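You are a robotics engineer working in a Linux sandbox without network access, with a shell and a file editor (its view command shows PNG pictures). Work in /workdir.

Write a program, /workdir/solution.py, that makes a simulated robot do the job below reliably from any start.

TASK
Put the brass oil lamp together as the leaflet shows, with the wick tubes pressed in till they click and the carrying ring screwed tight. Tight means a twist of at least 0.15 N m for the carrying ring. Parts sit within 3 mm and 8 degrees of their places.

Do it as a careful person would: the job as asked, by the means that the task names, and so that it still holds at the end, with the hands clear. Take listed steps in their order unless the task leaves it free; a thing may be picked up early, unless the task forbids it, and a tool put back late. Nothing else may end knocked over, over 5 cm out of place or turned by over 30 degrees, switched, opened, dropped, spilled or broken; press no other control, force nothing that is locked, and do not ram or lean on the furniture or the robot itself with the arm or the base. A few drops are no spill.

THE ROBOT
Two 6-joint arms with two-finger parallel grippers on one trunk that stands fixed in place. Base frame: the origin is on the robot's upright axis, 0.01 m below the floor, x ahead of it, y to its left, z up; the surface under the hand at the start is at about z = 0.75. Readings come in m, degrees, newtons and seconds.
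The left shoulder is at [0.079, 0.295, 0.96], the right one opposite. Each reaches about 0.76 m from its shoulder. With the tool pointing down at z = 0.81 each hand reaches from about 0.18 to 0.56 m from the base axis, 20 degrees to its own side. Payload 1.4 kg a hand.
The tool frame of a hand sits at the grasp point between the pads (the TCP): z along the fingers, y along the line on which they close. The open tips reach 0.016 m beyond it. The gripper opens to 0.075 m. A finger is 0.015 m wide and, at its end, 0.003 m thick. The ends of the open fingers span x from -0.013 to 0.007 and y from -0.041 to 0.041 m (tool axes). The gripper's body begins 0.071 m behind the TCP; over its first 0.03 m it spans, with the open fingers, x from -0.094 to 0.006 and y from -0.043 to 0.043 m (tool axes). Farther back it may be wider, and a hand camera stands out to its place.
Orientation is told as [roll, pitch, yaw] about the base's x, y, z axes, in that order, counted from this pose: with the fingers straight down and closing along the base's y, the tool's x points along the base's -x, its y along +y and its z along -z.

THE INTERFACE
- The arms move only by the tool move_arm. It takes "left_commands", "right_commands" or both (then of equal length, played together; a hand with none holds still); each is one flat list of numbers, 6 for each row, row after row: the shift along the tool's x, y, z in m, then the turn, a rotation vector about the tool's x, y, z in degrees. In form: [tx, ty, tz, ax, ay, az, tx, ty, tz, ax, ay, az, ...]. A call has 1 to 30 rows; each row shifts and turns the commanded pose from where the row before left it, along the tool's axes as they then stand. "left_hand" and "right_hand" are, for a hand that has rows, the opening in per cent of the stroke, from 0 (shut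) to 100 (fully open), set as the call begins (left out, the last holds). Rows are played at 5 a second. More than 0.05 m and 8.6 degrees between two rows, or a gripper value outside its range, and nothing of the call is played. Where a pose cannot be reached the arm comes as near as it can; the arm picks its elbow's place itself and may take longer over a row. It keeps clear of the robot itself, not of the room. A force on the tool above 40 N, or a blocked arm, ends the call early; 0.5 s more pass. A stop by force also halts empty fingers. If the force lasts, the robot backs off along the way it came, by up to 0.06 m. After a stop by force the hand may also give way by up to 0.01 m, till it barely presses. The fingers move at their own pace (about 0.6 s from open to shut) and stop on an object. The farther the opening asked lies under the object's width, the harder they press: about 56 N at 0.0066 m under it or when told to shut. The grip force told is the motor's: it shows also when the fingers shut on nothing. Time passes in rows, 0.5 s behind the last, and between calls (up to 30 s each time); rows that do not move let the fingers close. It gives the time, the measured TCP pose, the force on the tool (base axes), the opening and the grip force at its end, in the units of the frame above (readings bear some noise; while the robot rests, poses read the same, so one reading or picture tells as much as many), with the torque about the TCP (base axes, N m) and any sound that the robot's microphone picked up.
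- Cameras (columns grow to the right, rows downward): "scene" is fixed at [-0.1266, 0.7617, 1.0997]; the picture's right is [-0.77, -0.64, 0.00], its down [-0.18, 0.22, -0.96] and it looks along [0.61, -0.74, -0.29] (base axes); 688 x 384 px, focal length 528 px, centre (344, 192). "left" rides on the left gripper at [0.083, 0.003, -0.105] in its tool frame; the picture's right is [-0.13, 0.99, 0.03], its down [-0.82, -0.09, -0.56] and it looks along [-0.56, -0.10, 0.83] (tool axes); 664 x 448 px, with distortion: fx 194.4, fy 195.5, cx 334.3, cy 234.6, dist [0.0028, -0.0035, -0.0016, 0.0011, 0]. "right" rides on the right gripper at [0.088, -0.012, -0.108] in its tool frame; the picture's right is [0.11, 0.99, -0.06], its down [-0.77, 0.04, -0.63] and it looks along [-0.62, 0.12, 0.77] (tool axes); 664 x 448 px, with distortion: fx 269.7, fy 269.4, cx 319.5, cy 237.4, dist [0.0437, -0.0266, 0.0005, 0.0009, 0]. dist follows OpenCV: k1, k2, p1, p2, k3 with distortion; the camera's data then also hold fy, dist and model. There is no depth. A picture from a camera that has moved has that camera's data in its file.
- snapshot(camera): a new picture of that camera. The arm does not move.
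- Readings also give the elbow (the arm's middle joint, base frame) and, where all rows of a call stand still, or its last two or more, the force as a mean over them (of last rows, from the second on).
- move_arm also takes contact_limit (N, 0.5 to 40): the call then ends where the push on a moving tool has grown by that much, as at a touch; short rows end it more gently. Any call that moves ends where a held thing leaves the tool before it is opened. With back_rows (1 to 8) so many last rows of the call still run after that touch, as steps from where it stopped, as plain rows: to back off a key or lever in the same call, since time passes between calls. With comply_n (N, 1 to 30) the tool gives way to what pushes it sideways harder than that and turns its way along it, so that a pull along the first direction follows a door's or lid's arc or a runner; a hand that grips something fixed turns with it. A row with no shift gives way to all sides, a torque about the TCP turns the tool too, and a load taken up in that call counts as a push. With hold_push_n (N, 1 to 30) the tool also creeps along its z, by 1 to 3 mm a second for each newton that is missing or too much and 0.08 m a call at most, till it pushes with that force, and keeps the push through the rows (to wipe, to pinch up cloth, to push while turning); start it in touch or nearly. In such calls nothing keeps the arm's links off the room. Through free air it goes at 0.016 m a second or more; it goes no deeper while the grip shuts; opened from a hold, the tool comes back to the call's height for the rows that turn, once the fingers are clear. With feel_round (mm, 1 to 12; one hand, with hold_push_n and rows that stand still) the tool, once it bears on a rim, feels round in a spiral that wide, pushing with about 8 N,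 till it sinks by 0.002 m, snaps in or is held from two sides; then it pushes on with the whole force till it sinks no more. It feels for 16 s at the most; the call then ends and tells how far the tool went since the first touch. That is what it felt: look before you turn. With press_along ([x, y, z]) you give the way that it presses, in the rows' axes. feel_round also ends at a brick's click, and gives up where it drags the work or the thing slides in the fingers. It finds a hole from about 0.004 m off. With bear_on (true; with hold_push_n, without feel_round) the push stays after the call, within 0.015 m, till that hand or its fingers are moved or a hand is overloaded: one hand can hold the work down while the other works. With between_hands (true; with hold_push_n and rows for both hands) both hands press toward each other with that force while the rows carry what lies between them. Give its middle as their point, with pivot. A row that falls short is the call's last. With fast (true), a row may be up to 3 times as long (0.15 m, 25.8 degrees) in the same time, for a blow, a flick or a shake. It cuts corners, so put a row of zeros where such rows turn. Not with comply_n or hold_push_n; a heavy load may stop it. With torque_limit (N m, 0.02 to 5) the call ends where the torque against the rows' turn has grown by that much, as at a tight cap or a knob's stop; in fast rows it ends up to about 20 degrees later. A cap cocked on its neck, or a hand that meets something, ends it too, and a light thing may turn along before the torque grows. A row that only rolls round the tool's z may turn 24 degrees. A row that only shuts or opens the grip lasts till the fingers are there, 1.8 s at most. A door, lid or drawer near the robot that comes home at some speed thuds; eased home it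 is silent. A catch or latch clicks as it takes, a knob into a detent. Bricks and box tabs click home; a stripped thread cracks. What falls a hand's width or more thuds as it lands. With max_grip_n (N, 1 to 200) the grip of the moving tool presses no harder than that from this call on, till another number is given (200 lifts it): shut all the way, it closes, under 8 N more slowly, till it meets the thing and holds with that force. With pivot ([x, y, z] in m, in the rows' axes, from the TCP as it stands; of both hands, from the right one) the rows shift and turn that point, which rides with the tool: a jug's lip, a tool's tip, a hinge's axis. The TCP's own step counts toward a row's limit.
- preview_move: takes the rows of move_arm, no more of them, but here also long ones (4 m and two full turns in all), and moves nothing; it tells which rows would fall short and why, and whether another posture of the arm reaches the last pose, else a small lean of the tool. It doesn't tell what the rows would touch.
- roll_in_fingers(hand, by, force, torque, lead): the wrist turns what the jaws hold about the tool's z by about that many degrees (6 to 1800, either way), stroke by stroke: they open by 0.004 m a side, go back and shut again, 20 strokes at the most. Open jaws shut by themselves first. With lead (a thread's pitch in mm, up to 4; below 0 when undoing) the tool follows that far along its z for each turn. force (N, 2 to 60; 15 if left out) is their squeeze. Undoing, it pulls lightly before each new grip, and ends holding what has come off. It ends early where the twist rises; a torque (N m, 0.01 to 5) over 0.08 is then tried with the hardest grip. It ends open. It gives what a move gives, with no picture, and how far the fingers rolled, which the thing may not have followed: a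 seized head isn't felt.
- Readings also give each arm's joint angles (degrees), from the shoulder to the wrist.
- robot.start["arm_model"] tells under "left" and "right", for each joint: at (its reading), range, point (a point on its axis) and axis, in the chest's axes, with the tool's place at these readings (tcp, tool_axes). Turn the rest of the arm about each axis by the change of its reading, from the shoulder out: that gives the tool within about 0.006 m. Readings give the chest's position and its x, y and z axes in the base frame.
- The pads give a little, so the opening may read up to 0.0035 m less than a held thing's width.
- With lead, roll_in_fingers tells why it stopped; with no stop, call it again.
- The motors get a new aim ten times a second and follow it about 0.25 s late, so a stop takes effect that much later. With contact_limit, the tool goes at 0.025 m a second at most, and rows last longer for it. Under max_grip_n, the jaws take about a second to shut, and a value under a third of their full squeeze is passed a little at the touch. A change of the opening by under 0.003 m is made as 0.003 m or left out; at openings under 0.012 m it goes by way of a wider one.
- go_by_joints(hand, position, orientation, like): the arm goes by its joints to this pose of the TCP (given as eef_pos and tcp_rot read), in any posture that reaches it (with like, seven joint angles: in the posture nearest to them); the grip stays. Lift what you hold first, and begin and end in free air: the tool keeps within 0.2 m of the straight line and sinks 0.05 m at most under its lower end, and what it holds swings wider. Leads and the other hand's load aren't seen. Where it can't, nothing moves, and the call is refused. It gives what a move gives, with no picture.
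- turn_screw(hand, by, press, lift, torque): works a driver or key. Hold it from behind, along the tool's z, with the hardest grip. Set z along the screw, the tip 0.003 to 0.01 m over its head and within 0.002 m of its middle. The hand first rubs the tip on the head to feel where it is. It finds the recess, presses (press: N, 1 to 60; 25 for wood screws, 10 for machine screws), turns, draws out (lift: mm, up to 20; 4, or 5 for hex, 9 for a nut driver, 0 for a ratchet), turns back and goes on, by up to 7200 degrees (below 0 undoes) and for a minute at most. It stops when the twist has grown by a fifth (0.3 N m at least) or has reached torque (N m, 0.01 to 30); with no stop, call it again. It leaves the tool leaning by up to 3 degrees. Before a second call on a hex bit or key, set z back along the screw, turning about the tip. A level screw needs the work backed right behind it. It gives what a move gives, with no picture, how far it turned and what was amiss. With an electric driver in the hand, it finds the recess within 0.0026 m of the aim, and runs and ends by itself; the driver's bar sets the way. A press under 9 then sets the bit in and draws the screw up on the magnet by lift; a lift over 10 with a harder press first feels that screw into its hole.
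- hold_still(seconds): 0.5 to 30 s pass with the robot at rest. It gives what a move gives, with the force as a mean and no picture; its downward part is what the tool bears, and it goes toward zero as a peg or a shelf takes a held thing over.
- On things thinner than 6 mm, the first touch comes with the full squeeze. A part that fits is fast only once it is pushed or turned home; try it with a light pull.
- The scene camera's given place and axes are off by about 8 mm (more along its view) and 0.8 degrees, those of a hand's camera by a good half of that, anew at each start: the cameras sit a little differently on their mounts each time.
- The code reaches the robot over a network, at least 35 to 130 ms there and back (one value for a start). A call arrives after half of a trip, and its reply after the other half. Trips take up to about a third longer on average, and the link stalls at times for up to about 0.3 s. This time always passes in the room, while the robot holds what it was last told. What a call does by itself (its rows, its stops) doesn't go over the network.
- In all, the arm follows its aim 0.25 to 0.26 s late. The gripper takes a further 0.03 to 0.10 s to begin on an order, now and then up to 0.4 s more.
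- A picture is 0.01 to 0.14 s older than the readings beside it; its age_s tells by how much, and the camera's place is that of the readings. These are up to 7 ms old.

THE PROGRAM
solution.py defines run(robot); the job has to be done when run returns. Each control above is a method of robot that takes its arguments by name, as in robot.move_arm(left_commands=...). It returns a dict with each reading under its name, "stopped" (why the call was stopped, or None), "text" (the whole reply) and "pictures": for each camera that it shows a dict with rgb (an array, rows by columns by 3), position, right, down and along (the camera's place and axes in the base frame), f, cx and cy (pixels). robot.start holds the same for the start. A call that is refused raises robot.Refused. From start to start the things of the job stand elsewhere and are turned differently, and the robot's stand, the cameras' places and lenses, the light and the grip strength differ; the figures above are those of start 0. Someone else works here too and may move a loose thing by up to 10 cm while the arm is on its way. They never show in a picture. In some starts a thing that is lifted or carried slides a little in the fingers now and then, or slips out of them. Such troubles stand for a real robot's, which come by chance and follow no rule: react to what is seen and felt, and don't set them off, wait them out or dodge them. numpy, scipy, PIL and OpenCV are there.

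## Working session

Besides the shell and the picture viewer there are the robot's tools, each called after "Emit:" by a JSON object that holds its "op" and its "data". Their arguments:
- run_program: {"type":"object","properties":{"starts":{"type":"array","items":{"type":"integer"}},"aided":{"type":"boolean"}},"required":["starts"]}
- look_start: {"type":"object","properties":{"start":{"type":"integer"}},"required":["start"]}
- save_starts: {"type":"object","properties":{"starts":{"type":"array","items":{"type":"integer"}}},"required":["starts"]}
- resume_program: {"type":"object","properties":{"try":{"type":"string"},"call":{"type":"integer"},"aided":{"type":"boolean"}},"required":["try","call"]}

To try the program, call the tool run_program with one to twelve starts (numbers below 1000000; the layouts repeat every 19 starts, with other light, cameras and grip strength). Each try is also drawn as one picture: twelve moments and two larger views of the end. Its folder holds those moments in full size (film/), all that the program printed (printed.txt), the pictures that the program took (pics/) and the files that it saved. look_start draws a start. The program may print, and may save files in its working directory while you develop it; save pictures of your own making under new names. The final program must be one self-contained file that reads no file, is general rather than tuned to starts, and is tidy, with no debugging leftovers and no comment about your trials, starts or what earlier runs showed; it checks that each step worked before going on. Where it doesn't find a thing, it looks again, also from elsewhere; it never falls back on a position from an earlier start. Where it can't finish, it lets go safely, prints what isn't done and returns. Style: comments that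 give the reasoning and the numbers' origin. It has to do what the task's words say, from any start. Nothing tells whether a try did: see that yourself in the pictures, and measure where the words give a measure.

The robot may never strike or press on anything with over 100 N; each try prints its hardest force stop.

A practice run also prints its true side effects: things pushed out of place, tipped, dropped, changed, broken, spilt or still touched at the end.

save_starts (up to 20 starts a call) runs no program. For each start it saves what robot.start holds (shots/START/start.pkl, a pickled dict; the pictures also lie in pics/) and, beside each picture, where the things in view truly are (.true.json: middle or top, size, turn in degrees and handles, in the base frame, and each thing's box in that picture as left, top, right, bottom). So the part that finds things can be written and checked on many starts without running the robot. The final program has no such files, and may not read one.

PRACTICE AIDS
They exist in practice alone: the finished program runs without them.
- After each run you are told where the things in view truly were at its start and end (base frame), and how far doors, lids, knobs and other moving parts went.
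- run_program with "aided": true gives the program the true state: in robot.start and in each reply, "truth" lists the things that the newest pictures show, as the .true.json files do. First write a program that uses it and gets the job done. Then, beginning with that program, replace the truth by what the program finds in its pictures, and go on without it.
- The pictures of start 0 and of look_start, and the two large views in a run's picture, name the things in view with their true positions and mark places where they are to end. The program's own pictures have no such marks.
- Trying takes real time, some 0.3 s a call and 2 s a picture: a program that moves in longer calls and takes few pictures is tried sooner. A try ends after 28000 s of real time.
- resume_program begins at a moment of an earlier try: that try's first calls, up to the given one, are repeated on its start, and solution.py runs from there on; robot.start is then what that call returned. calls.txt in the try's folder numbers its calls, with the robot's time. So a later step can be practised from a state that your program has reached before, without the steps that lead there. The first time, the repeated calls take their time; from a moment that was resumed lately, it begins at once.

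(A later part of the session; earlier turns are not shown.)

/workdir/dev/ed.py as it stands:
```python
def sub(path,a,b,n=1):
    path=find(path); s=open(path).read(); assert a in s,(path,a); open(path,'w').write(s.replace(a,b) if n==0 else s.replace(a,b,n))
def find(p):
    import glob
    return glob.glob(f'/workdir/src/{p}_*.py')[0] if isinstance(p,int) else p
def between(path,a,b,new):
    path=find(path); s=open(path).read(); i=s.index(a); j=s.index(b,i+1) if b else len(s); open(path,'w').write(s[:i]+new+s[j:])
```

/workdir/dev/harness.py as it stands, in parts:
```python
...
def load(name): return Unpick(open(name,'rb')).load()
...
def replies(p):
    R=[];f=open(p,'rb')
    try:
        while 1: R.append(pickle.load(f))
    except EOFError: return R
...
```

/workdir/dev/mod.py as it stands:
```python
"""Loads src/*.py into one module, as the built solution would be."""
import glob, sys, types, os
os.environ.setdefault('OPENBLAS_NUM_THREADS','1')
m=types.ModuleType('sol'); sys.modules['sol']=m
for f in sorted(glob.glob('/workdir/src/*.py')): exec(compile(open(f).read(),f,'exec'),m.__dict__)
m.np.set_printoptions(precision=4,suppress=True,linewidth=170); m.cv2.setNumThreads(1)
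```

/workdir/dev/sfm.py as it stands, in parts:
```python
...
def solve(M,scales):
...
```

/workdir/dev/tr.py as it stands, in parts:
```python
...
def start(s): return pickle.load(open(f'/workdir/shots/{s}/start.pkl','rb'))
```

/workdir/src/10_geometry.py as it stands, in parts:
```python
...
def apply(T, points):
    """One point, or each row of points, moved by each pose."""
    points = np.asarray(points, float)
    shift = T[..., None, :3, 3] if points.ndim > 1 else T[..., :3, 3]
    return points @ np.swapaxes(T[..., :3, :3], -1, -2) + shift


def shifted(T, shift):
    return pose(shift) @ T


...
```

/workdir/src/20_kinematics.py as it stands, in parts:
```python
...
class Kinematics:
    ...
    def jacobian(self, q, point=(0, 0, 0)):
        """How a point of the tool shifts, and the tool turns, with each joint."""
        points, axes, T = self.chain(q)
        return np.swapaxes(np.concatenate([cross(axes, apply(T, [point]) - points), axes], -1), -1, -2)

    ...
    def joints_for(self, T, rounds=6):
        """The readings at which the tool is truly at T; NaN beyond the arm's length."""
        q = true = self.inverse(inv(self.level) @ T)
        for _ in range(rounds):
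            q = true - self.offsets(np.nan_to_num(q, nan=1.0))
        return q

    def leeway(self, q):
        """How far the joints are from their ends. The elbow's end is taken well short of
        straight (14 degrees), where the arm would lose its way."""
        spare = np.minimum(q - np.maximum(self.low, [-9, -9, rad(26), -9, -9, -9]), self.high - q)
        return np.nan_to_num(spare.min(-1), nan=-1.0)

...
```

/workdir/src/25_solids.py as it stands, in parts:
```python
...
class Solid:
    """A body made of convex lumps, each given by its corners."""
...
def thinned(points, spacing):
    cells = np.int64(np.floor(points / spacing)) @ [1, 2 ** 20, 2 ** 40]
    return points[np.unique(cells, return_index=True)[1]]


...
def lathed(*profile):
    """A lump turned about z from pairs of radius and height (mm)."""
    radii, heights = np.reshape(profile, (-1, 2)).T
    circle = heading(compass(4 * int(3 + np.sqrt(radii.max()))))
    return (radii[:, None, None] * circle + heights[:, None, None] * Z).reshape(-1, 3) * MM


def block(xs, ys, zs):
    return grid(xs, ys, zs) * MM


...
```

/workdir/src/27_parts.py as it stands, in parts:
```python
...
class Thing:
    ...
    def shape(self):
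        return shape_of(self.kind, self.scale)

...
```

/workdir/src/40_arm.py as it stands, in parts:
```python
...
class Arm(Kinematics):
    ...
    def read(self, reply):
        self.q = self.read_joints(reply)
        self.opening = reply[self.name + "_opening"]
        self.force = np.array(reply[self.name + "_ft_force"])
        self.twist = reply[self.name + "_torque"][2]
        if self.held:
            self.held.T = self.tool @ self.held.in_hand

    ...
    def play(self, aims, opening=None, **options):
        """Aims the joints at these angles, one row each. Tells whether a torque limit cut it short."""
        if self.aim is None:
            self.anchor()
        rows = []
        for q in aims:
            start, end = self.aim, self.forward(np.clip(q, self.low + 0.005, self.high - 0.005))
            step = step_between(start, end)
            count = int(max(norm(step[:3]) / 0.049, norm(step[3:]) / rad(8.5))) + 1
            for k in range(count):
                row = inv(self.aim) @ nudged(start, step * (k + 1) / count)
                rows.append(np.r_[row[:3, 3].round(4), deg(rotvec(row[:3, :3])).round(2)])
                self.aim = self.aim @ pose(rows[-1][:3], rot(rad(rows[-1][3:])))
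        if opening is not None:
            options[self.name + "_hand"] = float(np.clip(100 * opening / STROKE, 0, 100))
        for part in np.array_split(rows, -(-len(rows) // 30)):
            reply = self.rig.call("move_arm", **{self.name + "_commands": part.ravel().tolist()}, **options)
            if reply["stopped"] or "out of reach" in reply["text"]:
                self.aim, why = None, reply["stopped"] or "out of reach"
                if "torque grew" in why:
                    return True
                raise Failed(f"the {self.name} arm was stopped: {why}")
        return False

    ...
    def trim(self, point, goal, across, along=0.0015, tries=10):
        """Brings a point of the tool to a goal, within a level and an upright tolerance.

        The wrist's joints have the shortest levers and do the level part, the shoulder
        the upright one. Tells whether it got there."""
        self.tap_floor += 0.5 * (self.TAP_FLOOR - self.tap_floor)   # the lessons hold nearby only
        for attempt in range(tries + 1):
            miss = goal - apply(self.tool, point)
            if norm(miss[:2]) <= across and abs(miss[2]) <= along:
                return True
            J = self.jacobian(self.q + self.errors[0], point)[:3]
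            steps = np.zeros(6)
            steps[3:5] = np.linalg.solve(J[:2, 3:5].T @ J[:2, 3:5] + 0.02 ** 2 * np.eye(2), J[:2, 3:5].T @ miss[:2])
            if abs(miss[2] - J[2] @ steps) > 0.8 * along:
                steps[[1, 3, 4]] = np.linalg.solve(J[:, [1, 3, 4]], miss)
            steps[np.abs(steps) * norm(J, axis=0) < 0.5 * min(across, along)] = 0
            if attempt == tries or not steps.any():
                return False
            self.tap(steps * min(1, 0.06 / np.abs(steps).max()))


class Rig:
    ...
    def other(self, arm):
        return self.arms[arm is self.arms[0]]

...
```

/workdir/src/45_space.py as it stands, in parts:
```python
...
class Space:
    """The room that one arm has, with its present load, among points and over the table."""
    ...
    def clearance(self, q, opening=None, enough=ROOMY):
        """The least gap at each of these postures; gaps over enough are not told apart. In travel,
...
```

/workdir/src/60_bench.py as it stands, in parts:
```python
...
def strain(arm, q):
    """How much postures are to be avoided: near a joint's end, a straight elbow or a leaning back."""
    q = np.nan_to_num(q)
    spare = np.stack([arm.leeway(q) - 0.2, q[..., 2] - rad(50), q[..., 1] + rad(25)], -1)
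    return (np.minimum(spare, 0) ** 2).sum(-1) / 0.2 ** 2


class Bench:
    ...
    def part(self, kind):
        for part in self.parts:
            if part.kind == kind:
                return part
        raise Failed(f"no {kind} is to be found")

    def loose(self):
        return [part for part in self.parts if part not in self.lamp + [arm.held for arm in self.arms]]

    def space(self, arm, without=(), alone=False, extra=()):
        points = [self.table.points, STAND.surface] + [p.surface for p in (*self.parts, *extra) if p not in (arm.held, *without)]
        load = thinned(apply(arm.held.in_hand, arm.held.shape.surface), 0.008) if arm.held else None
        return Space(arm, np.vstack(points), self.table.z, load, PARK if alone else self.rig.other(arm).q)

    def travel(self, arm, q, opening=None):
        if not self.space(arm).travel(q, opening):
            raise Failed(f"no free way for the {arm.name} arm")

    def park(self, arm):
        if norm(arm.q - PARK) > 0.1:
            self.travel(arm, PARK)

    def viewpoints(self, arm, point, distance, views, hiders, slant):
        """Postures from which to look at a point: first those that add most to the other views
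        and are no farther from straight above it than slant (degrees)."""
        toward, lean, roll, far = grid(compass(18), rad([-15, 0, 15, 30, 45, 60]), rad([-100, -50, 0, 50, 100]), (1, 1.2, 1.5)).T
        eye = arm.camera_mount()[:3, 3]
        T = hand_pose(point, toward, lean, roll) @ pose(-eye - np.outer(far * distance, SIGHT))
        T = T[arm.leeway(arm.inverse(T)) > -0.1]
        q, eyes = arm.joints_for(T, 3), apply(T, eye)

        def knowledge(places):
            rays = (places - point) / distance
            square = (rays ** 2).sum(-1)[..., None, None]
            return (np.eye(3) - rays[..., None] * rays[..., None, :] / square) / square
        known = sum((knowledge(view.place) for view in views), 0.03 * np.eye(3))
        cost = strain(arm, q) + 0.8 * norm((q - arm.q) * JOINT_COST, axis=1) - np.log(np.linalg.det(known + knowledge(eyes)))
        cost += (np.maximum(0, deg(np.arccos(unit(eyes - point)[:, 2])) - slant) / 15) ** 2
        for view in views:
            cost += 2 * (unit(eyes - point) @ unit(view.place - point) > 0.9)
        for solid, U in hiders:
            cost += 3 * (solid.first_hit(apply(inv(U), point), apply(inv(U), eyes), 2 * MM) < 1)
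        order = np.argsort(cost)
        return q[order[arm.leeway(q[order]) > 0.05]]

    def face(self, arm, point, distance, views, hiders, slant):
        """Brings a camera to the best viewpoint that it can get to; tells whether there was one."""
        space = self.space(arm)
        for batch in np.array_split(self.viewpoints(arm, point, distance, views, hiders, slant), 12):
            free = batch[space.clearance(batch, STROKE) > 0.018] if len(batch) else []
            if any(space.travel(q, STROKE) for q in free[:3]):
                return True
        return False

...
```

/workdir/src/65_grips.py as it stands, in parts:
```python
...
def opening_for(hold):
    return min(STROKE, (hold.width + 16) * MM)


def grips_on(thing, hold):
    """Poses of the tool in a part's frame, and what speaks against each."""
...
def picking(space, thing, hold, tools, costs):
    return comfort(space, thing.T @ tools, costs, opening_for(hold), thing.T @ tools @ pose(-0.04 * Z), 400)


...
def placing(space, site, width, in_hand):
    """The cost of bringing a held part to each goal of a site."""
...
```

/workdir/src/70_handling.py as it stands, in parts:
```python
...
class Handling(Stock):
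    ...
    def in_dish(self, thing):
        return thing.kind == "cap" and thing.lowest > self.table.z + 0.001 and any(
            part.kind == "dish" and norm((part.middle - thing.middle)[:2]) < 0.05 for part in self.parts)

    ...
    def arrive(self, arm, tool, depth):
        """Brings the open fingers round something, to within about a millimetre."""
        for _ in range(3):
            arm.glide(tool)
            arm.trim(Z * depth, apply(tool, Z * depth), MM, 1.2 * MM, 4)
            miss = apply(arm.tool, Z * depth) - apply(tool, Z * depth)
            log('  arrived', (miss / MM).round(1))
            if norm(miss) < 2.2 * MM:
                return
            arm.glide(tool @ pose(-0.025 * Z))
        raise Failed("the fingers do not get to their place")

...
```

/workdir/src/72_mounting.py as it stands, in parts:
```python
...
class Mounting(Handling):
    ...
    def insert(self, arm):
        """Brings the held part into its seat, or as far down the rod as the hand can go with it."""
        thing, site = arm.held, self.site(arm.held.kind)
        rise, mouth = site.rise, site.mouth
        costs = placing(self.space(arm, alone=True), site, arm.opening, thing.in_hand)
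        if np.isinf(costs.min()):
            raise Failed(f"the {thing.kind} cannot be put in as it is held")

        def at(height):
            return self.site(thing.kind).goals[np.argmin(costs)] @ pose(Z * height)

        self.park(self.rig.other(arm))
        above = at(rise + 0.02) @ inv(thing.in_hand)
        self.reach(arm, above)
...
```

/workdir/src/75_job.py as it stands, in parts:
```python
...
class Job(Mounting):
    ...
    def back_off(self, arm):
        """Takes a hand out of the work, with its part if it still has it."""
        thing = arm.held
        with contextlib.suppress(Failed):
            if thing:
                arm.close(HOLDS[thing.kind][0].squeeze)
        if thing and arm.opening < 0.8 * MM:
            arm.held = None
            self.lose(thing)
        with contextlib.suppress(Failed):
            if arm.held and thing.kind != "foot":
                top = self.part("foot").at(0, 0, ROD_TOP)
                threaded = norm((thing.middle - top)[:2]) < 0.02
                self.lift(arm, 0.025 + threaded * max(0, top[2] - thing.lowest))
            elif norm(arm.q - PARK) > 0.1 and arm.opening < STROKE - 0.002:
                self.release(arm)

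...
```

```bash
cd /workdir && cat src/20_kinematics.py src/25_solids.py; ./rs 036 180 14
```

```text
# -------------------------------------------------------------- kinematics

DOWN = np.diag([-1.0, 1.0, -1.0])   # the tool's axes at orientation [0, 0, 0]
MOVING = [0, 1, 3, 4, 5, 6]         # the third of the seven joints is locked
STROKE = 0.075
PARK = rad([-38, -5, 97, 78, 90, 0])   # high and to the arm's own side
JOINT_COST = np.array([1, 1, 0.8, 0.5, 0.5, 0.4])

# How the true arm differs from its readings: (usual value, spread) in rad, m
# and N m. The calibration finds this robot's own values.
ERRORS = {
    "zero": ([0] * 6, [.005, .006, .006, .06, .05, .06]),                   # each joint's
    "mount": ([0] * 6, [.004] * 3 + [.006] * 3),                            # the camera's
    "flex": ([0, .0007, .0003, .0053, .0125, 0], [0, .0002, .0005, .001, .002, 0]),
    "play": ([.0028, .001, .0005, .0008, .0015, .0012], [.0003] + [.0002] * 5),
    "flop": ([0, .002, 0, .0018, .0007, 0], [0, 0, 0, .0003, .0003, 0]),    # play taken up by weight
    "base": ([0] * 6, [.01] * 3 + [.012] * 3),                              # the whole arm's
}
ERROR_MEAN, ERROR_SPREAD = (np.array([e[k] for e in ERRORS.values()], float) for k in (0, 1))


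def hand_pose(place, toward, lean, roll=0.0):
    """Fingers leaning from straight down toward an azimuth, the camera behind and below."""
    return pose(place) @ spin(Z, toward) @ spin(-Y, lean) @ pose(R=DOWN) @ spin(Z, roll)


class Kinematics:
    """One arm's geometry, as read and as it truly is. Lengths are those of its arm_model."""

    UPPER, FORE, CRANK, WRIST, TOOL, ASIDE = 0.264, 0.245, 0.06, 0.074, 0.1663, 0.044
    FLANGE = np.array([[0, 0, 1.0], [0, 1, 0], [-1, 0, 0]])

    def __init__(self, name, start):
        model = start["arm_model"][name]
        self.name = name
        self.sign = np.sign(model["axis"][0][2])
        self.root = np.r_[model["point"][0][:2], 0] + np.round(start["chest position"], 3)
        self.low, self.high = rad(model["range"])[MOVING].T
        self.errors = ERROR_MEAN.copy()
        self.level = np.eye(4)   # from the calibration's frame to one whose z is square to the table
        self.mount = inv(self.read_pose(start)) @ picture_pose(start["pictures"][name])

    def read_pose(self, reply):
        R = Rotation.from_euler("xyz", reply[self.name + "_tcp_rot"], degrees=True).as_matrix()
        return pose(reply[self.name + "_eef_pos"], R @ DOWN)

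    def read_joints(self, reply):
        """The joint readings (told to 0.1 degrees) sharpened by the tool's (to 0.1 mm)."""
        q = rad(reply[self.name + "_joint angles"])[MOVING]
        weight = 1 / np.repeat([1e-4, 7e-4], 3) ** 2
        J = self.jacobian(q)
        miss = step_between(self.forward(q), self.read_pose(reply))
        return q + np.linalg.solve(J.T * weight @ J + np.eye(6) / 5.5e-4 ** 2, J.T @ (weight * miss))

    def chain(self, q):
        """A point on each joint's axis, these axes, and the tool's pose."""
        s = self.sign
        local = np.array([s * Z, Y, Y, Y, -s * Z, s * X])
        links = spin(local, q - np.array([0, 0, 1, 0, 1, 0]) * np.pi / 2)
        links[..., :3, 3] = [self.root, 0.02 * X, self.UPPER * Z, (self.FORE, 0, self.CRANK), self.WRIST * X, 0 * X]
        for k in range(1, 6):
            links[..., k, :, :] = links[..., k - 1, :, :] @ links[..., k, :, :]
        tool = links[..., 5, :, :] @ pose((self.TOOL, 0, -self.ASIDE), self.FLANGE)
        return links[..., :3, 3], (links[..., :3, :3] @ local[..., None])[..., 0], tool

    def forward(self, q):
        return self.chain(q)[2]

    def jacobian(self, q, point=(0, 0, 0)):
        """How a point of the tool shifts, and the tool turns, with each joint."""
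        points, axes, T = self.chain(q)
        return np.swapaxes(np.concatenate([cross(axes, apply(T, [point]) - points), axes], -1), -1, -2)

    def inverse(self, T):
        """Joint angles (elbow up) of a faultless arm for a pose; NaN beyond its length."""
        s = self.sign
        wrist = apply(T, (-self.ASIDE, 0, -self.TOOL)) - self.root
        turn = azimuth(wrist)
        T = spin(Z, -turn) @ T
        dip, side = np.arctan2(-T[..., 2, 2], T[..., 0, 2]), np.arcsin(np.clip(T[..., 1, 2], -1, 1))
        out = norm(wrist[..., :2], axis=-1) - 0.02 - self.WRIST * np.cos(dip)
        up = wrist[..., 2] + self.WRIST * np.sin(dip)
        fore = np.hypot(self.FORE, self.CRANK)
        c = (out ** 2 + up ** 2 - self.UPPER ** 2 - fore ** 2) / (2 * self.UPPER * fore)
        bend = np.arccos(np.where(np.abs(c) <= 1, c, np.nan))
        q2 = np.arctan2(out, up) - np.arctan2(fore * np.sin(bend), self.UPPER + fore * c)
        q3 = bend + np.arctan2(self.CRANK, self.FORE)
        roll = spin(Z, -side) @ spin(Y, -dip) @ T
        return np.stack([s * turn, q2, q3, dip - q2 - q3 + np.pi / 2, np.pi / 2 - s * side,
                         s * np.arctan2(roll[..., 2, 1], roll[..., 1, 1])], -1)

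    def gravity(self, q):
        """The joints' torques from the links' weights (kg, typical of an arm of this size)."""
        points, axes, T = self.chain(q)
        masses = np.array([1.47, 0.98, 0.47, 0.4, 0.6])
        ends = np.concatenate([points[..., 2:5, :], points[..., 4:, :] + 0.1 * T[..., None, :3, 2]], -2)
        centres = points[..., 1:, :] + np.c_[[.5, .5, .8, .35, .75]] * (ends - points[..., 1:, :])
        levers = cross(axes[..., None, :], centres[..., None, :, :] - points[..., None, :])[..., 2]
        return -9.81 * np.triu(levers, -1) @ masses

    def by_base(self, q):
        """How the whole arm's error shows in the joints: to first order, and 0.14 rad at most."""
        J = self.jacobian(q)
        motion = np.zeros(J.shape) + np.eye(6)
        motion[..., :3, 3:] = cross(self.forward(q)[..., None, :3, 3] - (0.4, 0, 0.9), np.eye(3))
        Jt = np.swapaxes(J, -1, -2)
        effect = np.linalg.solve(Jt @ J + 1e-6 * np.eye(6), Jt @ motion)
        return effect / np.maximum(1, np.abs(effect @ self.errors[5]).max(-1) / 0.14)[..., None, None]

    def offsets(self, q, slack=0.0):
        """True joint angles less the readings q. slack (-1 to 1) is each gear's place in its play."""
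        zero, _, flex, play, flop, base = self.errors
        torque = self.gravity(q)
        return zero + flex * torque + flop * np.tanh(torque / 0.02) - play * slack + self.by_base(q) @ base

    def true_pose(self, q, slack=0.0):
        return self.level @ self.forward(q + self.offsets(q, slack))

    def camera_mount(self):
        return nudged(self.mount, self.errors[1])

    def camera_model(self, q, slack, extra=0.0):
        """The camera's true pose, and its derivatives by the errors and by extra joint offsets."""
        true, mount, torque = q + self.offsets(q, slack) + extra, self.camera_mount(), self.gravity(q)
        tool, J = self.level @ self.forward(true), self.jacobian(true, mount[:3, 3])
        by_errors = np.hstack([J, np.kron(np.eye(2), tool[:3, :3]), J * torque, -J * slack,
                               J * np.tanh(torque / 0.02), J @ self.by_base(q)])
        return tool @ mount, by_errors, J

    def joints_for(self, T, rounds=6):
        """The readings at which the tool is truly at T; NaN beyond the arm's length."""
        q = true = self.inverse(inv(self.level) @ T)
        for _ in range(rounds):
            q = true - self.offsets(np.nan_to_num(q, nan=1.0))
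        return q

    def leeway(self, q):
        """How far the joints are from their ends. The elbow's end is taken well short of
        straight (14 degrees), where the arm would lose its way."""
        spare = np.minimum(q - np.maximum(self.low, [-9, -9, rad(26), -9, -9, -9]), self.high - q)
        return np.nan_to_num(spare.min(-1), nan=-1.0)

    def balls(self, q, hand):
        """Centres and radii of the hand's balls, and of some more that fill the links."""
        points, axes, T = self.chain(q + self.offsets(q))
        shares = np.linspace(0, 1, 7)[:, None]
        elbow, fore, wrist = (points[..., k:k + 1, :] for k in (2, 3, 4))
        links = [elbow + shares * (fore - elbow), wrist - 0.055 * self.sign * axes[..., 4:5, :]]
        centres = np.concatenate([apply(T, hand[:, :3])] + links, -2)
        return apply(self.level, centres), np.r_[hand[:, 3], np.full(8, 0.045)]
# ------------------------------------------------------------------ solids

class Solid:
    """A body made of convex lumps, each given by its corners."""

    def __init__(self, lumps):
        self.lumps = [np.asarray(lump, float) for lump in lumps]
        ends, sides, planes = [], [], []
        for lump in self.lumps:
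            hull = ConvexHull(lump)
            face, corner = np.nonzero(hull.neighbors > np.arange(hull.nsimplex)[:, None])
            normals = hull.equations[np.c_[face, hull.neighbors[face, corner]], :3]
            bent = (normals[:, 0] * normals[:, 1]).sum(1) < 1 - 1e-7
            ends.append(lump[hull.simplices[face[:, None], (corner[:, None] + [1, 2]) % 3]][bent])
            sides.append(normals[bent])
            planes.append(np.unique(hull.equations.round(7), axis=0))
        self.ends, self.sides, self.planes = (np.concatenate(a) for a in (ends, sides, planes))
        self.first = np.cumsum([0] + [len(p) for p in planes[:-1]])
        self.corners = np.vstack(self.lumps)
        self.middle = (self.corners.min(0) + self.corners.max(0)) / 2
        self.radius = norm(self.corners - self.middle, axis=1).max()

    def depth(self, points):
        """How deep points lie in the solid; below zero outside."""
        return -np.maximum.reduceat(points @ self.planes[:, :3].T + self.planes[:, 3], self.first, -1).min(-1)

    def first_hit(self, eye, points, skin=0.0):
        """Where rays from the eye (0) through points (1) enter the solid; inf if they pass it.
        The solid counts as thicker by skin."""
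        hit = np.full(len(points), np.inf)
        near = norm(cross(unit(points - eye), self.middle - eye), axis=1) < self.radius + abs(skin)
        slope = np.float32((points[near] - eye) @ self.planes[:, :3].T + 1e-12)
        at = np.float32(skin - self.planes[:, :3] @ eye - self.planes[:, 3]) / slope
        enter = np.maximum.reduceat(np.where(slope < 0, at, 0), self.first, 1)
        leave = np.minimum.reduceat(np.where(slope > 0, at, np.inf), self.first, 1)
        hit[near] = np.where(enter < leave, enter, np.inf).min(1)
        return hit

    def edges(self, eye, spacing):
        """Points on the rims and sharp creases that face the eye, hidden or not: their places,
        the edges' directions, the outward directions, and which of them are on rims."""
        facing = np.einsum("nka,na->nk", self.sides, eye - self.ends[:, 0]) > 0
        rim = facing[:, 0] != facing[:, 1]
        chosen = np.flatnonzero(rim | facing.all(1) & ((self.sides[:, 0] * self.sides[:, 1]).sum(1) < 0.5))
        along = self.ends[chosen, 1] - self.ends[chosen, 0]
        length = norm(cross(along, unit(eye - self.ends[chosen, 0])), axis=1) + 1e-9
        marks = np.arange(spacing / 2, length.sum(), spacing)
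        k = np.searchsorted(length.cumsum(), marks)
        points = self.ends[chosen[k], 1] - along[k] * ((length.cumsum()[k] - marks) / length[k])[:, None]
        return points, unit(along[k]), unit(self.sides[chosen[k]].sum(1)), rim[chosen[k]]

    def surface(self):
        return thinned(np.vstack([face_points(lump) for lump in self.lumps]), 0.003)

    @functools.cache
    def layer(self, gap):
        """Points that lie about this far off its faces, or under them."""
        points = np.vstack([p + gap * unit(p - p.mean(0)) for p in map(face_points, self.lumps)])
        return points[self.depth(points) < -gap / 2] if gap > 0 else points


def face_points(lump):
    """Points about 3 mm apart on a lump's faces."""
    triangles = lump[ConvexHull(lump).simplices]
    count = min(150, int(norm(triangles - np.roll(triangles, 1, 1), axis=2).max() / 0.002) + 2)
    shares = grid(np.arange(count + 1), np.arange(count + 1)) / count
    shares = np.c_[shares, 1 - shares.sum(1)][shares.sum(1) <= 1]
    return thinned(np.vstack([lump, (shares @ triangles).reshape(-1, 3)]), 0.003)


def thinned(points, spacing):
    cells = np.int64(np.floor(points / spacing)) @ [1, 2 ** 20, 2 ** 40]
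    return points[np.unique(cells, return_index=True)[1]]


def picked(points, count):
    return points[np.linspace(0, len(points) - 1, count).astype(int)]


def lathed(*profile):
    """A lump turned about z from pairs of radius and height (mm)."""
    radii, heights = np.reshape(profile, (-1, 2)).T
    circle = heading(compass(4 * int(3 + np.sqrt(radii.max()))))
    return (radii[:, None, None] * circle + heights[:, None, None] * Z).reshape(-1, 3) * MM


def block(xs, ys, zs):
    return grid(xs, ys, zs) * MM


# The gripper in tool axes (mm), measured in the other hand's pictures. A finger is a wedge:
# at each z it spans from its slanted back edge to x = 6, and has this thickness.
FINGER_Z, FINGER_BACK, FINGER_THICK = np.array(
    [(-66, -94, 25), (-53, -94, 24), (-33, -57, 15.5), (-10, -29, 6.5), (16, -5, 3)], float).T
FINGER = Solid([np.vstack([block((FINGER_BACK[i], 6), (0, FINGER_THICK[i]), [FINGER_Z[i]]) for i in (k, k + 1)])
                for k in range(4)])
FINGERS = FINGER, Solid([lump * (1, -1, 1) for lump in FINGER.lumps])
PALM = Solid([block((-94, 6), (-43, 43), (-65, -87)), lathed(29, -87, 29, -200) - 0.044 * X])
CAMERA = Solid([block((-20, 88), (-5, 5), (-118, -128)), block((74, 102), (-12, 12), (-107, -135))])
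# The plate that bears the arms, in the base frame; in pieces, as a camera sees only some of it.
STAND = Solid([block((90, 166), (y, y + 86), (792, 860)) for y in range(-430, 430, 86)])


def hand_solids(tool, opening):
    return [(FINGERS[0], tool @ pose(Y * opening / 2)), (FINGERS[1], tool @ pose(-Y * opening / 2)), (PALM, tool)]


def hand_balls(opening):
    """Balls (x, y, z, radius) that fill the hand, for keeping it clear of things."""
    finger = []
    for z in (14.5, 11, 7, 3, -2, -8, -14, -22, -32, -44, -56):
        r = np.interp(z, FINGER_Z, FINGER_THICK) / 2
        back = np.interp(z, FINGER_Z, FINGER_BACK) + r
        finger += [(x, 500 * opening + r, z, r) for x in np.linspace(back, 6 - r, int(-back / (2 + r)) + 2)]
    finger = np.array(finger)
    return MM * np.vstack([finger, finger * (1, -1, 1, 1),
                           grid(np.linspace(-85, -3, 5), np.linspace(-34, 34, 5), [-77], [12]),
                           grid([-44], [0], [-110, -140, -175], [32]),
                           grid(np.arange(-5, 70, 10), [0], [-123], [7]), [(88, 0, -121, 17), (-85, 0, -98, 18)]])
== /workdir/runs/036_start0 0 misses
225 402s   slid [  0.   9.   2.  16. -10.  29.] [  3.5   5.8 -10.1]
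226 403s   slid [-2.  4.  2. 12. -6. 36.] [ 1.8  5.  -9.7]
261 460s RETRY the baluster cannot be put in as it is held
278 490s RETRY the baluster cannot be put in as it is held
294 511s RETRY the baluster cannot be put in as it is held
296 514s SETBACK the baluster cannot be put in as it is held
342 596s RETRY the baluster cannot be put in as it is held
359 626s RETRY the baluster cannot be put in as it is held
375 647s RETRY the baluster cannot be put in as it is held
377 650s SETBACK the baluster cannot be put in as it is held
434 746s RETRY the baluster cannot be put in as it is held
451 776s RETRY the baluster cannot be put in as it is held
467 798s RETRY the baluster cannot be put in as it is held
469 800s SETBACK the baluster cannot be put in as it is held
== /workdir/runs/036_start10 0 misses
233 420s   slid [  7. -14.   1.  -7.  -6. -75.] [-1.9 -5.5 -3.1]
234 422s   slid [  0.   3.   2.  -1. -11. -49.] [-1.2 -4.5 -4.6]
263 466s RETRY the baluster cannot be put in as it is held
279 491s RETRY the baluster cannot be put in as it is held
295 512s RETRY the baluster cannot be put in as it is held
297 515s SETBACK the baluster cannot be put in as it is held
333 575s RETRY the baluster cannot be put in as it is held
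349 601s RETRY the baluster cannot be put in as it is held
365 621s RETRY the baluster cannot be put in as it is held
367 624s SETBACK the baluster cannot be put in as it is held
406 689s RETRY the baluster cannot be put in as it is held
410 695s SETBACK the right arm was stopped: stopped in row 7 (right hand): the held thing left the tool; the commanded pose is now the measured one
419 707s doubted cap [ 0.5003 -0.3479  0.7426]
431 724s doubted cap [ 0.5003 -0.3479  0.7426]
== /workdir/runs/036_start2 0 misses
202 367s   slid [ 18.  13.   3.   7. -18.  73.] [-0.6  4.8 -5.3]
203 370s   slid [  1.  -1.   4.   4. -18.  54.] [ 2.2  1.9 -5.6]
250 449s RETRY the baluster cannot be put in as it is held
266 473s RETRY the baluster cannot be put in as it is held
282 496s RETRY the baluster cannot be put in as it is held
284 499s SETBACK the baluster cannot be put in as it is held
330 579s RETRY the baluster cannot be put in as it is held
346 603s RETRY the baluster cannot be put in as it is held
362 626s RETRY the baluster cannot be put in as it is held
364 629s SETBACK the baluster cannot be put in as it is held
403 699s RETRY the baluster cannot be put in as it is held
419 723s RETRY the baluster cannot be put in as it is held
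435 746s RETRY the baluster cannot be put in as it is held
437 749s SETBACK the baluster cannot be put in as it is held
== /workdir/runs/036_start3 0 misses
232 419s SETBACK there is no way to get hold of the cap
240 450s SETBACK there is no way to get hold of the cap
248 480s SETBACK there is no way to get hold of the cap
256 510s SETBACK there is no way to get hold of the cap
264 541s SETBACK there is no way to get hold of the cap
272 572s SETBACK there is no way to get hold of the cap
280 602s SETBACK there is no way to get hold of the cap
282 614s END ['foot', 'baluster', 'dish', 'ball', 'font', 'tube', 'tube', 'tube', 'tube', 'cap', 'cap', 'cap', 'cap', 'lid', 'arm', 'ring', 'shield', 'shield']
== /workdir/runs/036_start5 0 misses
171 304s   slid [ 12.   6.   3.  -7. -22.  45.] [  3.8  -0.9 -10.5]
172 306s   slid [  3.  -1.   2.  -3. -16.  50.] [ 1.   3.9 -7.5]
208 366s RETRY the baluster cannot be put in as it is held
225 394s RETRY the baluster cannot be put in as it is held
241 415s RETRY the baluster cannot be put in as it is held
243 418s SETBACK the baluster cannot be put in as it is held
286 502s RETRY the baluster cannot be put in as it is held
302 529s RETRY the baluster cannot be put in as it is held
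304 533s     move_arm {'stopped': 'stopped in row 4 (left hand): the held thing left the tool; the commanded pose is now the measured one', 'heard': 'thud, thud', 'stopped in row 4
318 550s RETRY the baluster cannot be put in as it is held
319 552s SETBACK the baluster cannot be put in as it is held
333 574s hunt ['baluster'] [0.2371 0.4301]
349 596s SETBACK the left arm was stopped: out of reach
362 616s hunt ['baluster'] [0.2371 0.4301]
```

```bash
cd /workdir/dev && cat > t_slip.py <<'E'
from harness import *
import sys
for s in (0,2,5,10):
    R=replies(f'/workdir/runs/036_start{s}/replies.pkl')
    print('==',s,len(R))
    prev={}
    line=[]
    for n,name,k,r in R:
        if 'left_opening' not in r: continue
        for h in ('left','right'):
            o=r[h+'_opening']; g=r[h+'_gripper_force']
            if g>3 and 0.0<=o<0.04:
                if abs(prev.get(h,1)-o)>0.00025: line.append(f'{n}{h[0]}:{o*1000:.1f}/{g:.0f}N')
                prev[h]=o
            else: prev[h]=1
        if r.get('stopped') or 'out of reach' in r['text']: line.append(f'\n  [{n} {name} '+r['text'][:330].replace('\n',' ')+']\n')
    print(' '.join(line))
E
python t_slip.py
```

```text
== 0 739
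192r:28.2/21N 193r:27.9/22N 222r:7.5/56N 259r:27.1/26N 261r:26.8/26N 340r:26.0/26N 352r:25.7/27N 432r:26.8/27N 513r:26.8/26N 594r:26.4/26N
== 2 753
199l:7.0/52N 201l:7.3/52N 202l:7.0/52N 248l:24.9/30N 328l:25.8/29N 401l:25.5/26N 442l:23.2/31N 476l:25.5/19N 477l:25.2/30N 482l:24.1/30N 551l:25.5/25N 552l:25.2/30N 592l:24.9/30N 632l:26.0/30N 707l:25.2/25N 724l:24.9/30N 748l:24.4/28N
== 5 466
169l:7.0/60N 206l:25.0/29N 213l:24.2/30N 284l:26.3/19N 304l:0.0/4N 
  [304 move_arm time_s: 532.8 left_eef_pos: [0.2534, 0.448, 1.0535] left_tcp_rot: [0.2, -9.9, 37.5] left_ft_force: [0.3, 0.2, 0.0] left_torque: [0.01, -0.01, 0.0] left_opening: 0.0 left_gripper_force: 3.7 left_joint angles: [-37.3, -3.4, 0.0, 90.0, 83.5, 90.2, 0.2] left_elbow: [0.0641, 0.3029, 1.2241] right_eef_pos: [0.2874, -0.0361, 0.9872] ri]
 
  [349 move_arm time_s: 596.4 left_eef_pos: [0.2145, 0.348, 0.8766] left_tcp_rot: [24.8, -17.6, 25.1] left_ft_force: [-1.1, -1.4, -0.9] left_torque: [0.02, -0.04, 0.06] left_opening: 0.0748 left_gripper_force: 0.2 left_joint angles: [5.3, -15.1, 0.0, 144.0, 49.5, 120.1, 33.9] left_elbow: [0.011, 0.3041, 1.215] left hand out of reach, approached]
 
  [378 move_arm time_s: 637.5 left_eef_pos: [0.2159, 0.3488, 0.877] left_tcp_rot: [24.4, -18.9, 25.8] left_ft_force: [-2.6, 0.1, -0.2] left_torque: [0.05, -0.05, 0.0] left_opening: 0.0748 left_gripper_force: 0.1 left_joint angles: [5.2, -15.9, 0.0, 144.4, 48.9, 120.4, 34.5] left_elbow: [0.0081, 0.3051, 1.2139] left hand out of reach, approached]
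 
  [407 move_arm time_s: 678.6 left_eef_pos: [0.2146, 0.3488, 0.8761] left_tcp_rot: [24.9, -18.1, 25.7] left_ft_force: [-2.4, 0.1, -1.7] left_torque: [0.03, -0.05, 0.04] left_opening: 0.0748 left_gripper_force: 0.1 left_joint angles: [5.2, -15.2, 0.0, 144.2, 49.3, 120.4, 34.5] left_elbow: [0.0109, 0.3039, 1.2151] left hand out of reach, approach]
 
  [436 move_arm time_s: 719.8 left_eef_pos: [0.2158, 0.3485, 0.8754] left_tcp_rot: [24.8, -18.4, 25.4] left_ft_force: [-2.6, -0.2, -0.5] left_torque: [0.03, -0.07, 0.04] left_opening: 0.0748 left_gripper_force: 0.1 left_joint angles: [5.5, -15.3, 0.0, 144.4, 48.9, 120.5, 34.5] left_elbow: [0.0111, 0.305, 1.2149] left hand out of reach, approach]
 
  [465 move_arm time_s: 761.0 left_eef_pos: [0.217, 0.3494, 0.8785] left_tcp_rot: [24.7, -16.7, 24.2] left_ft_force: [-2.0, -0.6, -0.2] left_torque: [-0.01, -0.06, 0.01] left_opening: 0.0748 left_gripper_force: 0.1 left_joint angles: [4.5, -14.6, 0.0, 143.1, 49.6, 119.4, 31.8] left_elbow: [0.0139, 0.304, 1.2151] left hand out of reach, approach]

== 10 805
181l:31.8/10N 212r:13.8/13N 231r:7.2/52N 261r:25.5/18N 262r:25.2/30N 331r:25.8/20N 337r:25.5/30N 403r:26.7/28N 404r:25.2/30N 410r:0.0/40N 
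  [410 move_arm time_s: 695.3 left_eef_pos: [0.2508, 0.4488, 1.0298] left_tcp_rot: [-0.2, -9.9, 38.0] left_ft_force: [0.2, -0.4, -1.2] left_torque: [-0.01, -0.04, 0.01] left_opening: 0.0747 left_gripper_force: 0.1 left_joint angles: [-38.0, -5.0, 0.0, 97.1, 78.0, 89.8, 0.0] left_elbow: [0.058, 0.2979, 1.223] right_eef_pos: [0.4967, -0.4009, 0.9]
 653r:27.0/19N 654r:26.7/31N 725r:26.4/31N 739r:26.1/31N 796r:26.4/31N 
  [798 move_arm time_s: 1308.7 left_eef_pos: [0.2497, 0.449, 1.03] left_tcp_rot: [-0.1, -9.7, 37.8] left_ft_force: [0.5, -0.7, -0.8] left_torque: [-0.02, 0.01, 0.03] left_opening: 0.0747 left_gripper_force: 0.0 left_joint angles: [-38.2, -5.0, 0.0, 97.0, 78.2, 89.8, -0.4] left_elbow: [0.0579, 0.2977, 1.223] right_eef_pos: [0.458, -0.3247, 0.795]
 799r:0.0/21N
```

```bash
cd /workdir/dev && cat > t_slip2.py <<'E'
from harness import *
def dumpr(s,a,b,h):
    R=replies(f'/workdir/runs/036_start{s}/replies.pkl')
    print('==',s)
    for n,name,k,r in R:
        if a<=n<=b and 'left_opening' in r:
            print(n,name,{x:(y if not x.endswith('commands') else len(y)//6) for x,y in k.items() if x not in('position','orientation')},r['time_s'],r[h+'_opening'],r[h+'_gripper_force'],r[h+'_eef_pos'],r[h+'_tcp_rot'],r.get('heard'),(r.get('stopped')or'')[:40])
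dumpr(5,283,305,'left'); dumpr(10,402,411,'right'); dumpr(10,794,801,'right')
R=replies(f'/workdir/runs/036_start5/replies.pkl'); t=[r for n,_,_,r in R if n==349][0]['text']; print(t[t.index('left hand out'):][:400])
R=replies(f'/workdir/runs/036_start5/replies.pkl')
import pickle
st=pickle.load(open('/workdir/shots/5/start.pkl','rb')); print(st['arm_model']['left']['range'])
E
python t_slip2.py; grep -E "plan|arrived|closed|SETBACK" ../runs/036_start0/log.txt | tail -22 | cut -c1-200
```

```text
== 5
283 move_arm {'left_commands': 3} 498.0 0.0431 0.0 [0.2901, -0.2277, 0.8042] [0.7, -63.7, -58.4] None 
284 move_arm {'left_commands': 3, 'max_grip_n': 30, 'left_hand': 0.0} 499.2 0.0263 19.1 [0.2904, -0.2278, 0.8045] [0.5, -63.8, -58.2] None 
285 move_arm {'left_commands': 3, 'max_grip_n': 30, 'left_hand': 0.0} 500.4 0.0262 29.3 [0.2904, -0.2278, 0.8044] [0.5, -63.8, -58.2] None 
286 move_arm {'left_commands': 6} 502.2 0.0262 28.5 [0.2911, -0.227, 0.846] [0.7, -63.8, -58.3] None 
287 move_arm {'left_commands': 3, 'max_grip_n': 30, 'left_hand': 0.0} 503.5 0.0262 28.6 [0.2906, -0.2267, 0.8447] [0.8, -63.6, -58.4] None 
288 move_arm {'left_commands': 5} 505.1 0.0262 28.5 [0.2909, -0.2263, 0.8719] [0.8, -63.8, -58.4] None 
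289 go_by_joints {'hand': 'left'} 506.2 0.0262 28.5 [0.2909, -0.2259, 0.8707] [0.8, -63.7, -58.4] None 
290 move_arm {'left_commands': 29} 512.7 0.0262 28.9 [0.252, 0.4487, 1.0288] [0.0, -9.5, 37.8] None 
291 go_by_joints {'hand': 'right'} 513.5 0.0262 28.9 [0.252, 0.4486, 1.0288] [0.0, -9.5, 37.8] None 
292 move_arm {'right_commands': 12, 'right_hand': 100.0} 516.6 0.0262 29.0 [0.252, 0.4486, 1.0288] [0.0, -9.5, 37.8] None 
294 go_by_joints {'hand': 'right'} 517.7 0.0262 28.4 [0.252, 0.4486, 1.0288] [0.0, -9.5, 37.8] None 
295 move_arm {'right_commands': 12, 'right_hand': 100.0} 520.7 0.0262 28.4 [0.252, 0.4486, 1.0288] [0.0, -9.5, 37.8] None 
297 go_by_joints {'hand': 'right'} 521.8 0.0262 28.5 [0.252, 0.4486, 1.0288] [0.0, -9.5, 37.8] None 
298 move_arm {'right_commands': 14, 'right_hand': 100.0} 525.2 0.0262 28.2 [0.252, 0.4486, 1.0288] [0.0, -9.5, 37.8] None 
300 go_by_joints {'hand': 'right'} 526.3 0.0262 29.0 [0.252, 0.4486, 1.0288] [0.0, -9.5, 37.8] None 
301 move_arm {'right_commands': 11, 'right_hand': 100.0} 529.1 0.0262 29.0 [0.252, 0.4486, 1.0288] [0.0, -9.5, 37.8] None 
303 move_arm {'left_commands': 3, 'max_grip_n': 30, 'left_hand': 0.0} 530.7 0.0262 29.0 [0.2524, 0.4484, 1.0291] [0.1, -9.6, 37.7] None 
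304 move_arm {'left_commands': 5} 532.8 0.0 3.7 [0.2534, 0.448, 1.0535] [0.2, -9.9, 37.5] thud, thud stopped in row 4 (left hand): the held t
305 go_by_joints {'hand': 'left'} 533.7 0.0 3.3 [0.2532, 0.4483, 1.0536] [0.1, -9.9, 37.6] None 
== 10
402 move_arm {'right_commands': 3} 683.6 0.0417 0.1 [0.5822, -0.2173, 0.7815] [8.5, -61.6, -9.1] None 
403 move_arm {'right_commands': 3, 'max_grip_n': 30, 'right_hand': 0.0} 685.1 0.0267 28.1 [0.5825, -0.2171, 0.7819] [8.7, -61.7, -9.2] None 
404 move_arm {'right_commands': 3, 'max_grip_n': 30, 'right_hand': 0.0} 686.5 0.0252 30.3 [0.583, -0.2168, 0.7826] [8.9, -61.9, -9.3] None 
405 move_arm {'right_commands': 3, 'max_grip_n': 30, 'right_hand': 0.0} 687.6 0.0252 29.7 [0.5829, -0.2167, 0.7826] [8.9, -61.9, -9.3] None 
406 move_arm {'right_commands': 6} 689.4 0.0252 30.5 [0.5828, -0.2164, 0.8241] [9.1, -62.1, -9.5] None 
407 move_arm {'right_commands': 3, 'max_grip_n': 30, 'right_hand': 0.0} 690.6 0.0252 29.6 [0.5824, -0.2163, 0.8231] [9.1, -62.0, -9.5] None 
408 move_arm {'right_commands': 5} 692.1 0.0252 29.7 [0.581, -0.2172, 0.8458] [8.9, -61.6, -9.3] None 
409 go_by_joints {'hand': 'right'} 693.0 0.0252 29.9 [0.5806, -0.2176, 0.8453] [8.8, -61.6, -9.3] None 
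410 move_arm {'right_commands': 16} 695.3 0.0 40.0 [0.4967, -0.4009, 0.9253] [-0.3, -41.0, -18.6] None stopped in row 7 (right hand): the held 
411 go_by_joints {'hand': 'right'} 696.1 0.0 40.2 [0.4981, -0.4016, 0.926] [-0.4, -41.3, -18.6] None 
== 10
794 move_arm {'right_commands': 3} 1303.2 0.042 0.1 [0.4526, -0.3262, 0.7493] [7.7, -51.3, -55.3] None 
795 move_arm {'right_commands': 3} 1304.3 0.042 0.1 [0.4516, -0.3266, 0.7478] [7.3, -51.3, -55.0] None 
796 move_arm {'right_commands': 3, 'max_grip_n': 30, 'right_hand': 0.0} 1305.5 0.0264 31.0 [0.4517, -0.3271, 0.7478] [7.4, -51.3, -55.1] None 
797 move_arm {'right_commands': 3, 'max_grip_n': 30, 'right_hand': 0.0} 1306.6 0.0264 30.2 [0.4516, -0.3273, 0.7479] [7.4, -51.3, -55.2] None 
798 move_arm {'right_commands': 6} 1308.7 0.0156 0.0 [0.458, -0.3247, 0.7957] [9.7, -52.1, -56.8] None stopped in row 6 (right hand): the held 
799 go_by_joints {'hand': 'right'} 1309.5 0.0 20.9 [0.458, -0.3256, 0.7958] [9.7, -52.1, -57.0] None 
800 move_arm {'right_commands': 3, 'max_grip_n': 30, 'right_hand': 0.0} 1310.7 0.0 21.1 [0.458, -0.3253, 0.7959] [9.8, -52.2, -56.9] None 
801 move_arm {'right_commands': 3, 'max_grip_n': 30, 'right_hand': 0.0} 1311.8 0.0 20.6 [0.4582, -0.3258, 0.796] [9.8, -52.2, -57.1] None 
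left hand out of reach, approached as far as the arm can: row 2 (row 2: the arm would meet the robot's body; short by 0.008 m and 8.0 degrees)
right_eef_pos: [0.2493, -0.4497, 1.03]
right_tcp_rot: [0.0, -9.8, -38.0]
right_ft_force: [2.5, -1.0, 2.3]
right_torque: [0.0, 0.02, -0.01]
right_opening: 0.075
right_gripper_force: 0.0
right_joint angles: [-38.3, -5.0, 0.0, 97.1, 78.2, 90.0, -0.3]
right_elb
[[-148.0, 173.0], [-88.0, 118.0], [0.0, 0.0], [2.0, 175.0], [-88.0, 88.0], [2.0, 178.0], [-118.0, 118.0]]
426 735s   arrived [-1.5 -2.5 -7.8]
431 742s   arrived [ 0.6 -0.6 -0.3]
433 744s   closed 0.0268 [ 1.2 -0.5 -0.2  5.5 12.5 21.4]
469 800s SETBACK the baluster cannot be put in as it is held
501 858s plan baluster [0.278 0.349 0.772] ('right', 0.04, (0, 0, 43), 60, array([ 0.368, -0.136,  0.777]))
512 878s   arrived [ 0.2 -0.3 -0.8]
514 880s   closed 0.0268 [ 0.6 -0.3 -0.6  6.8  9.2 13.1]
550 935s SETBACK the baluster cannot be put in as it is held
582 992s plan baluster [0.278 0.35  0.772] ('right', 0.03, (0, 0, 43), 60, array([ 0.368, -0.136,  0.777]))
593 1013s   arrived [ 0.7 -0.1 -0.2]
595 1015s   closed 0.0264 [ 1.9  0.1  1.1 19.7 10.9 20.2]
631 1071s SETBACK the baluster cannot be put in as it is held
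663 1130s plan baluster [0.279 0.352 0.771] ('right', 0.02, (0, 0, 43), 60, array([ 0.368, -0.136,  0.777]))
674 1150s   arrived [0.9 0.9 3.2]
680 1159s   arrived [ -1.2  -4.7 -11.8]
686 1166s   arrived [-0.6  0.7  2.7]
687 1168s SETBACK the fingers do not get to their place
711 1207s plan baluster [0.278 0.352 0.772] ('right', 0.04, (0, 0, 43), 60, array([ 0.368, -0.136,  0.777]))
722 1228s   arrived [ -2.5  -2.6 -10.6]
728 1237s   arrived [0.8 1.  3.9]
734 1246s   arrived [0.  2.5 5.6]
735 1247s SETBACK the fingers do not get to their place
```

```bash
cd /workdir/dev && cat > e1.py <<'E'
from ed import *
sub(72,'''        costs = placing(self.space(arm, alone=True), site, arm.opening, thing.in_hand)
''','''        costs = placing(self.space(arm, [thing], alone=True), site, arm.opening, thing.in_hand)
''')
between(60,'    def space(self','    def travel(self','''    def space(self, arm, without=(), alone=False, extra=()):
        """An arm's room as it is; or without some parts, with the other arm parked, with extra things."""
        points = [self.table.points, STAND.surface] + [p.surface for p in (*self.parts, *extra) if p not in (arm.held, *without)]
        load = None if arm.held in (None, *without) else thinned(apply(arm.held.in_hand, arm.held.shape.surface), 0.008)
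        return Space(arm, np.vstack(points), self.table.z, load, PARK if alone else self.rig.other(arm).q)

''')
between(60,'    def park(self','    def viewpoints','''    def park(self, arm):
        """Takes an arm out of the way. A held part waits just over where it was taken, with not far to fall."""
        q = arm.joints_for(shifted(arm.held.home, 0.04 * Z) @ inv(arm.held.in_hand)) if arm.held else PARK
        if norm(arm.q - q) > 0.1:
            self.travel(arm, q)

''')
sub(60,'''            if any(space.travel(q, STROKE) for q in free[:3]):
                return True
''','''            with contextlib.suppress(Failed):
                if any(space.travel(q, STROKE) for q in free[:3]):
                    return True
''')
sub(60,'''near a joint's end, a straight elbow or a leaning back."""''','''near a joint's end, a straight or folded elbow, a leaning back."""''')
sub(60,"q[..., 2] - rad(50), q[..., 1] + rad(25)]","q[..., 2] - rad(50), rad(135) - q[..., 2], q[..., 1] + rad(25)]")
between(25,'# The plate that bears','def hand_solids','''# The plate that bears the arms (in pieces, as a camera sees only some of it) and the shoulders, in the base frame.
STAND = Solid([block((90, 166), (y, y + 86), (792, 860)) for y in range(-430, 430, 86)]
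              + [lathed(50, 860, 50, 1000) + (0.079, y, 0) for y in (-0.295, 0.295)])


''')
between(40,'''        self.tap_floor += 0.5 *''','''            steps[np.abs(steps) * norm(J''','''        self.tap_floor += 0.5 * (self.TAP_FLOOR - self.tap_floor)   # the lessons hold nearby only
        weight = np.array([1, 1, (across / along) ** 2])
        for attempt in range(tries + 1):
            miss = goal - apply(self.tool, point)
            if norm(miss[:2]) <= across and abs(miss[2]) <= along:
                return True
            J = self.jacobian(self.q + self.errors[0], point)[:3]
            for joints in ((0, 0, 0, 1, 1, 0), (0, 1, 0, 1, 1, 0)):
                A = J * joints
                steps = np.linalg.solve(A.T * weight @ A + 0.02 ** 2 * np.eye(6), A.T * weight @ miss)
                if weight @ (miss - J @ steps) ** 2 < (0.8 * across) ** 2:
                    break
''')
sub(40,'''        The wrist's joints have the shortest levers and do the level part, the shoulder
        the upright one. Tells whether it got there."""''','''        The wrist's joints have the shortest levers and do what they can, the shoulder
        the rest. Tells whether it got there."""''')
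sub(70,'''to within about a millimetre."""
        for _ in range(3):''','''to within a millimetre or two."""
        for bearable in (2.2, 2.6, 3, 4):''')
sub(70,"MM, 1.2 * MM, 4)","1.3 * MM, 1.3 * MM, 4)")
sub(70,"if norm(miss) < 2.2 * MM:","if norm(miss) < bearable * MM:")
E
python e1.py
cat > t_cap.py <<'E'
from rect import *
n,j=load('/workdir/runs/036_start3/ck_setback1.pkl')
sol.log=print
d=j.part('dish'); print('dish',d.middle,j.table.z)
for c in j.loose():
    if j.in_dish(c):
        L=inv(d.T)@c.T
        print('cap',c.middle,'axis',c.T[:3,2],'base in dish',L[:3,3]/MM,norm(L[:2,3])/MM,'tip',apply(inv(d.T),c.at(0,0,27))/MM)
        for arm in j.arms:
            here=j.space(arm,alone=True); here.floor=min(c.lowest,j.table.z+.003)
            print(arm.name,'r',norm((c.middle-arm.root)[:2]))
            for hold in HOLDS['cap']:
                tools,costs=grips_on(c,hold)
                p=picking(here,c,hold,tools,costs)
                T=c.T@tools; q=arm.joints_for(T,3); ok=arm.leeway(q)>.03
                g=here.clearance(q[ok],opening_for(hold),.008) if ok.any() else [0]
                print('  ',hold.spot,len(tools),ok.sum(),'best gap',np.max(g)/MM,'finite',np.isfinite(p).sum(),p.min())
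E
python t_cap.py; ls ../runs/036_start3/show_* | tail -3
```

```text
dish [0.5629 0.0986 0.7537] 0.7424357466603279
cap [0.5824 0.0976 0.7619] axis [-0.8414 -0.0244  0.5399] base in dish [31.0158 -1.5    10.3863] 31.052036236430723 tip [ 8.4849 -1.5    25.0181]
left r 0.5602211589314774
   (0, 0, 9) 1690 487 best gap 4.750286381417332 finite 55 3.217592354389254
   (0, 0, 11) 1690 489 best gap 7.946462274503933 finite 72 5.62309016412265
right r 0.6564898826957073
   (0, 0, 9) 1690 267 best gap 2.8301843630882337 finite 5 5.664283604598221
   (0, 0, 11) 1690 270 best gap 3.2583485729287296 finite 17 5.666279273510122
../runs/036_start3/show_0168_tube.png
../runs/036_start3/show_0187_tube.png
../runs/036_start3/show_0190_tube.png
```

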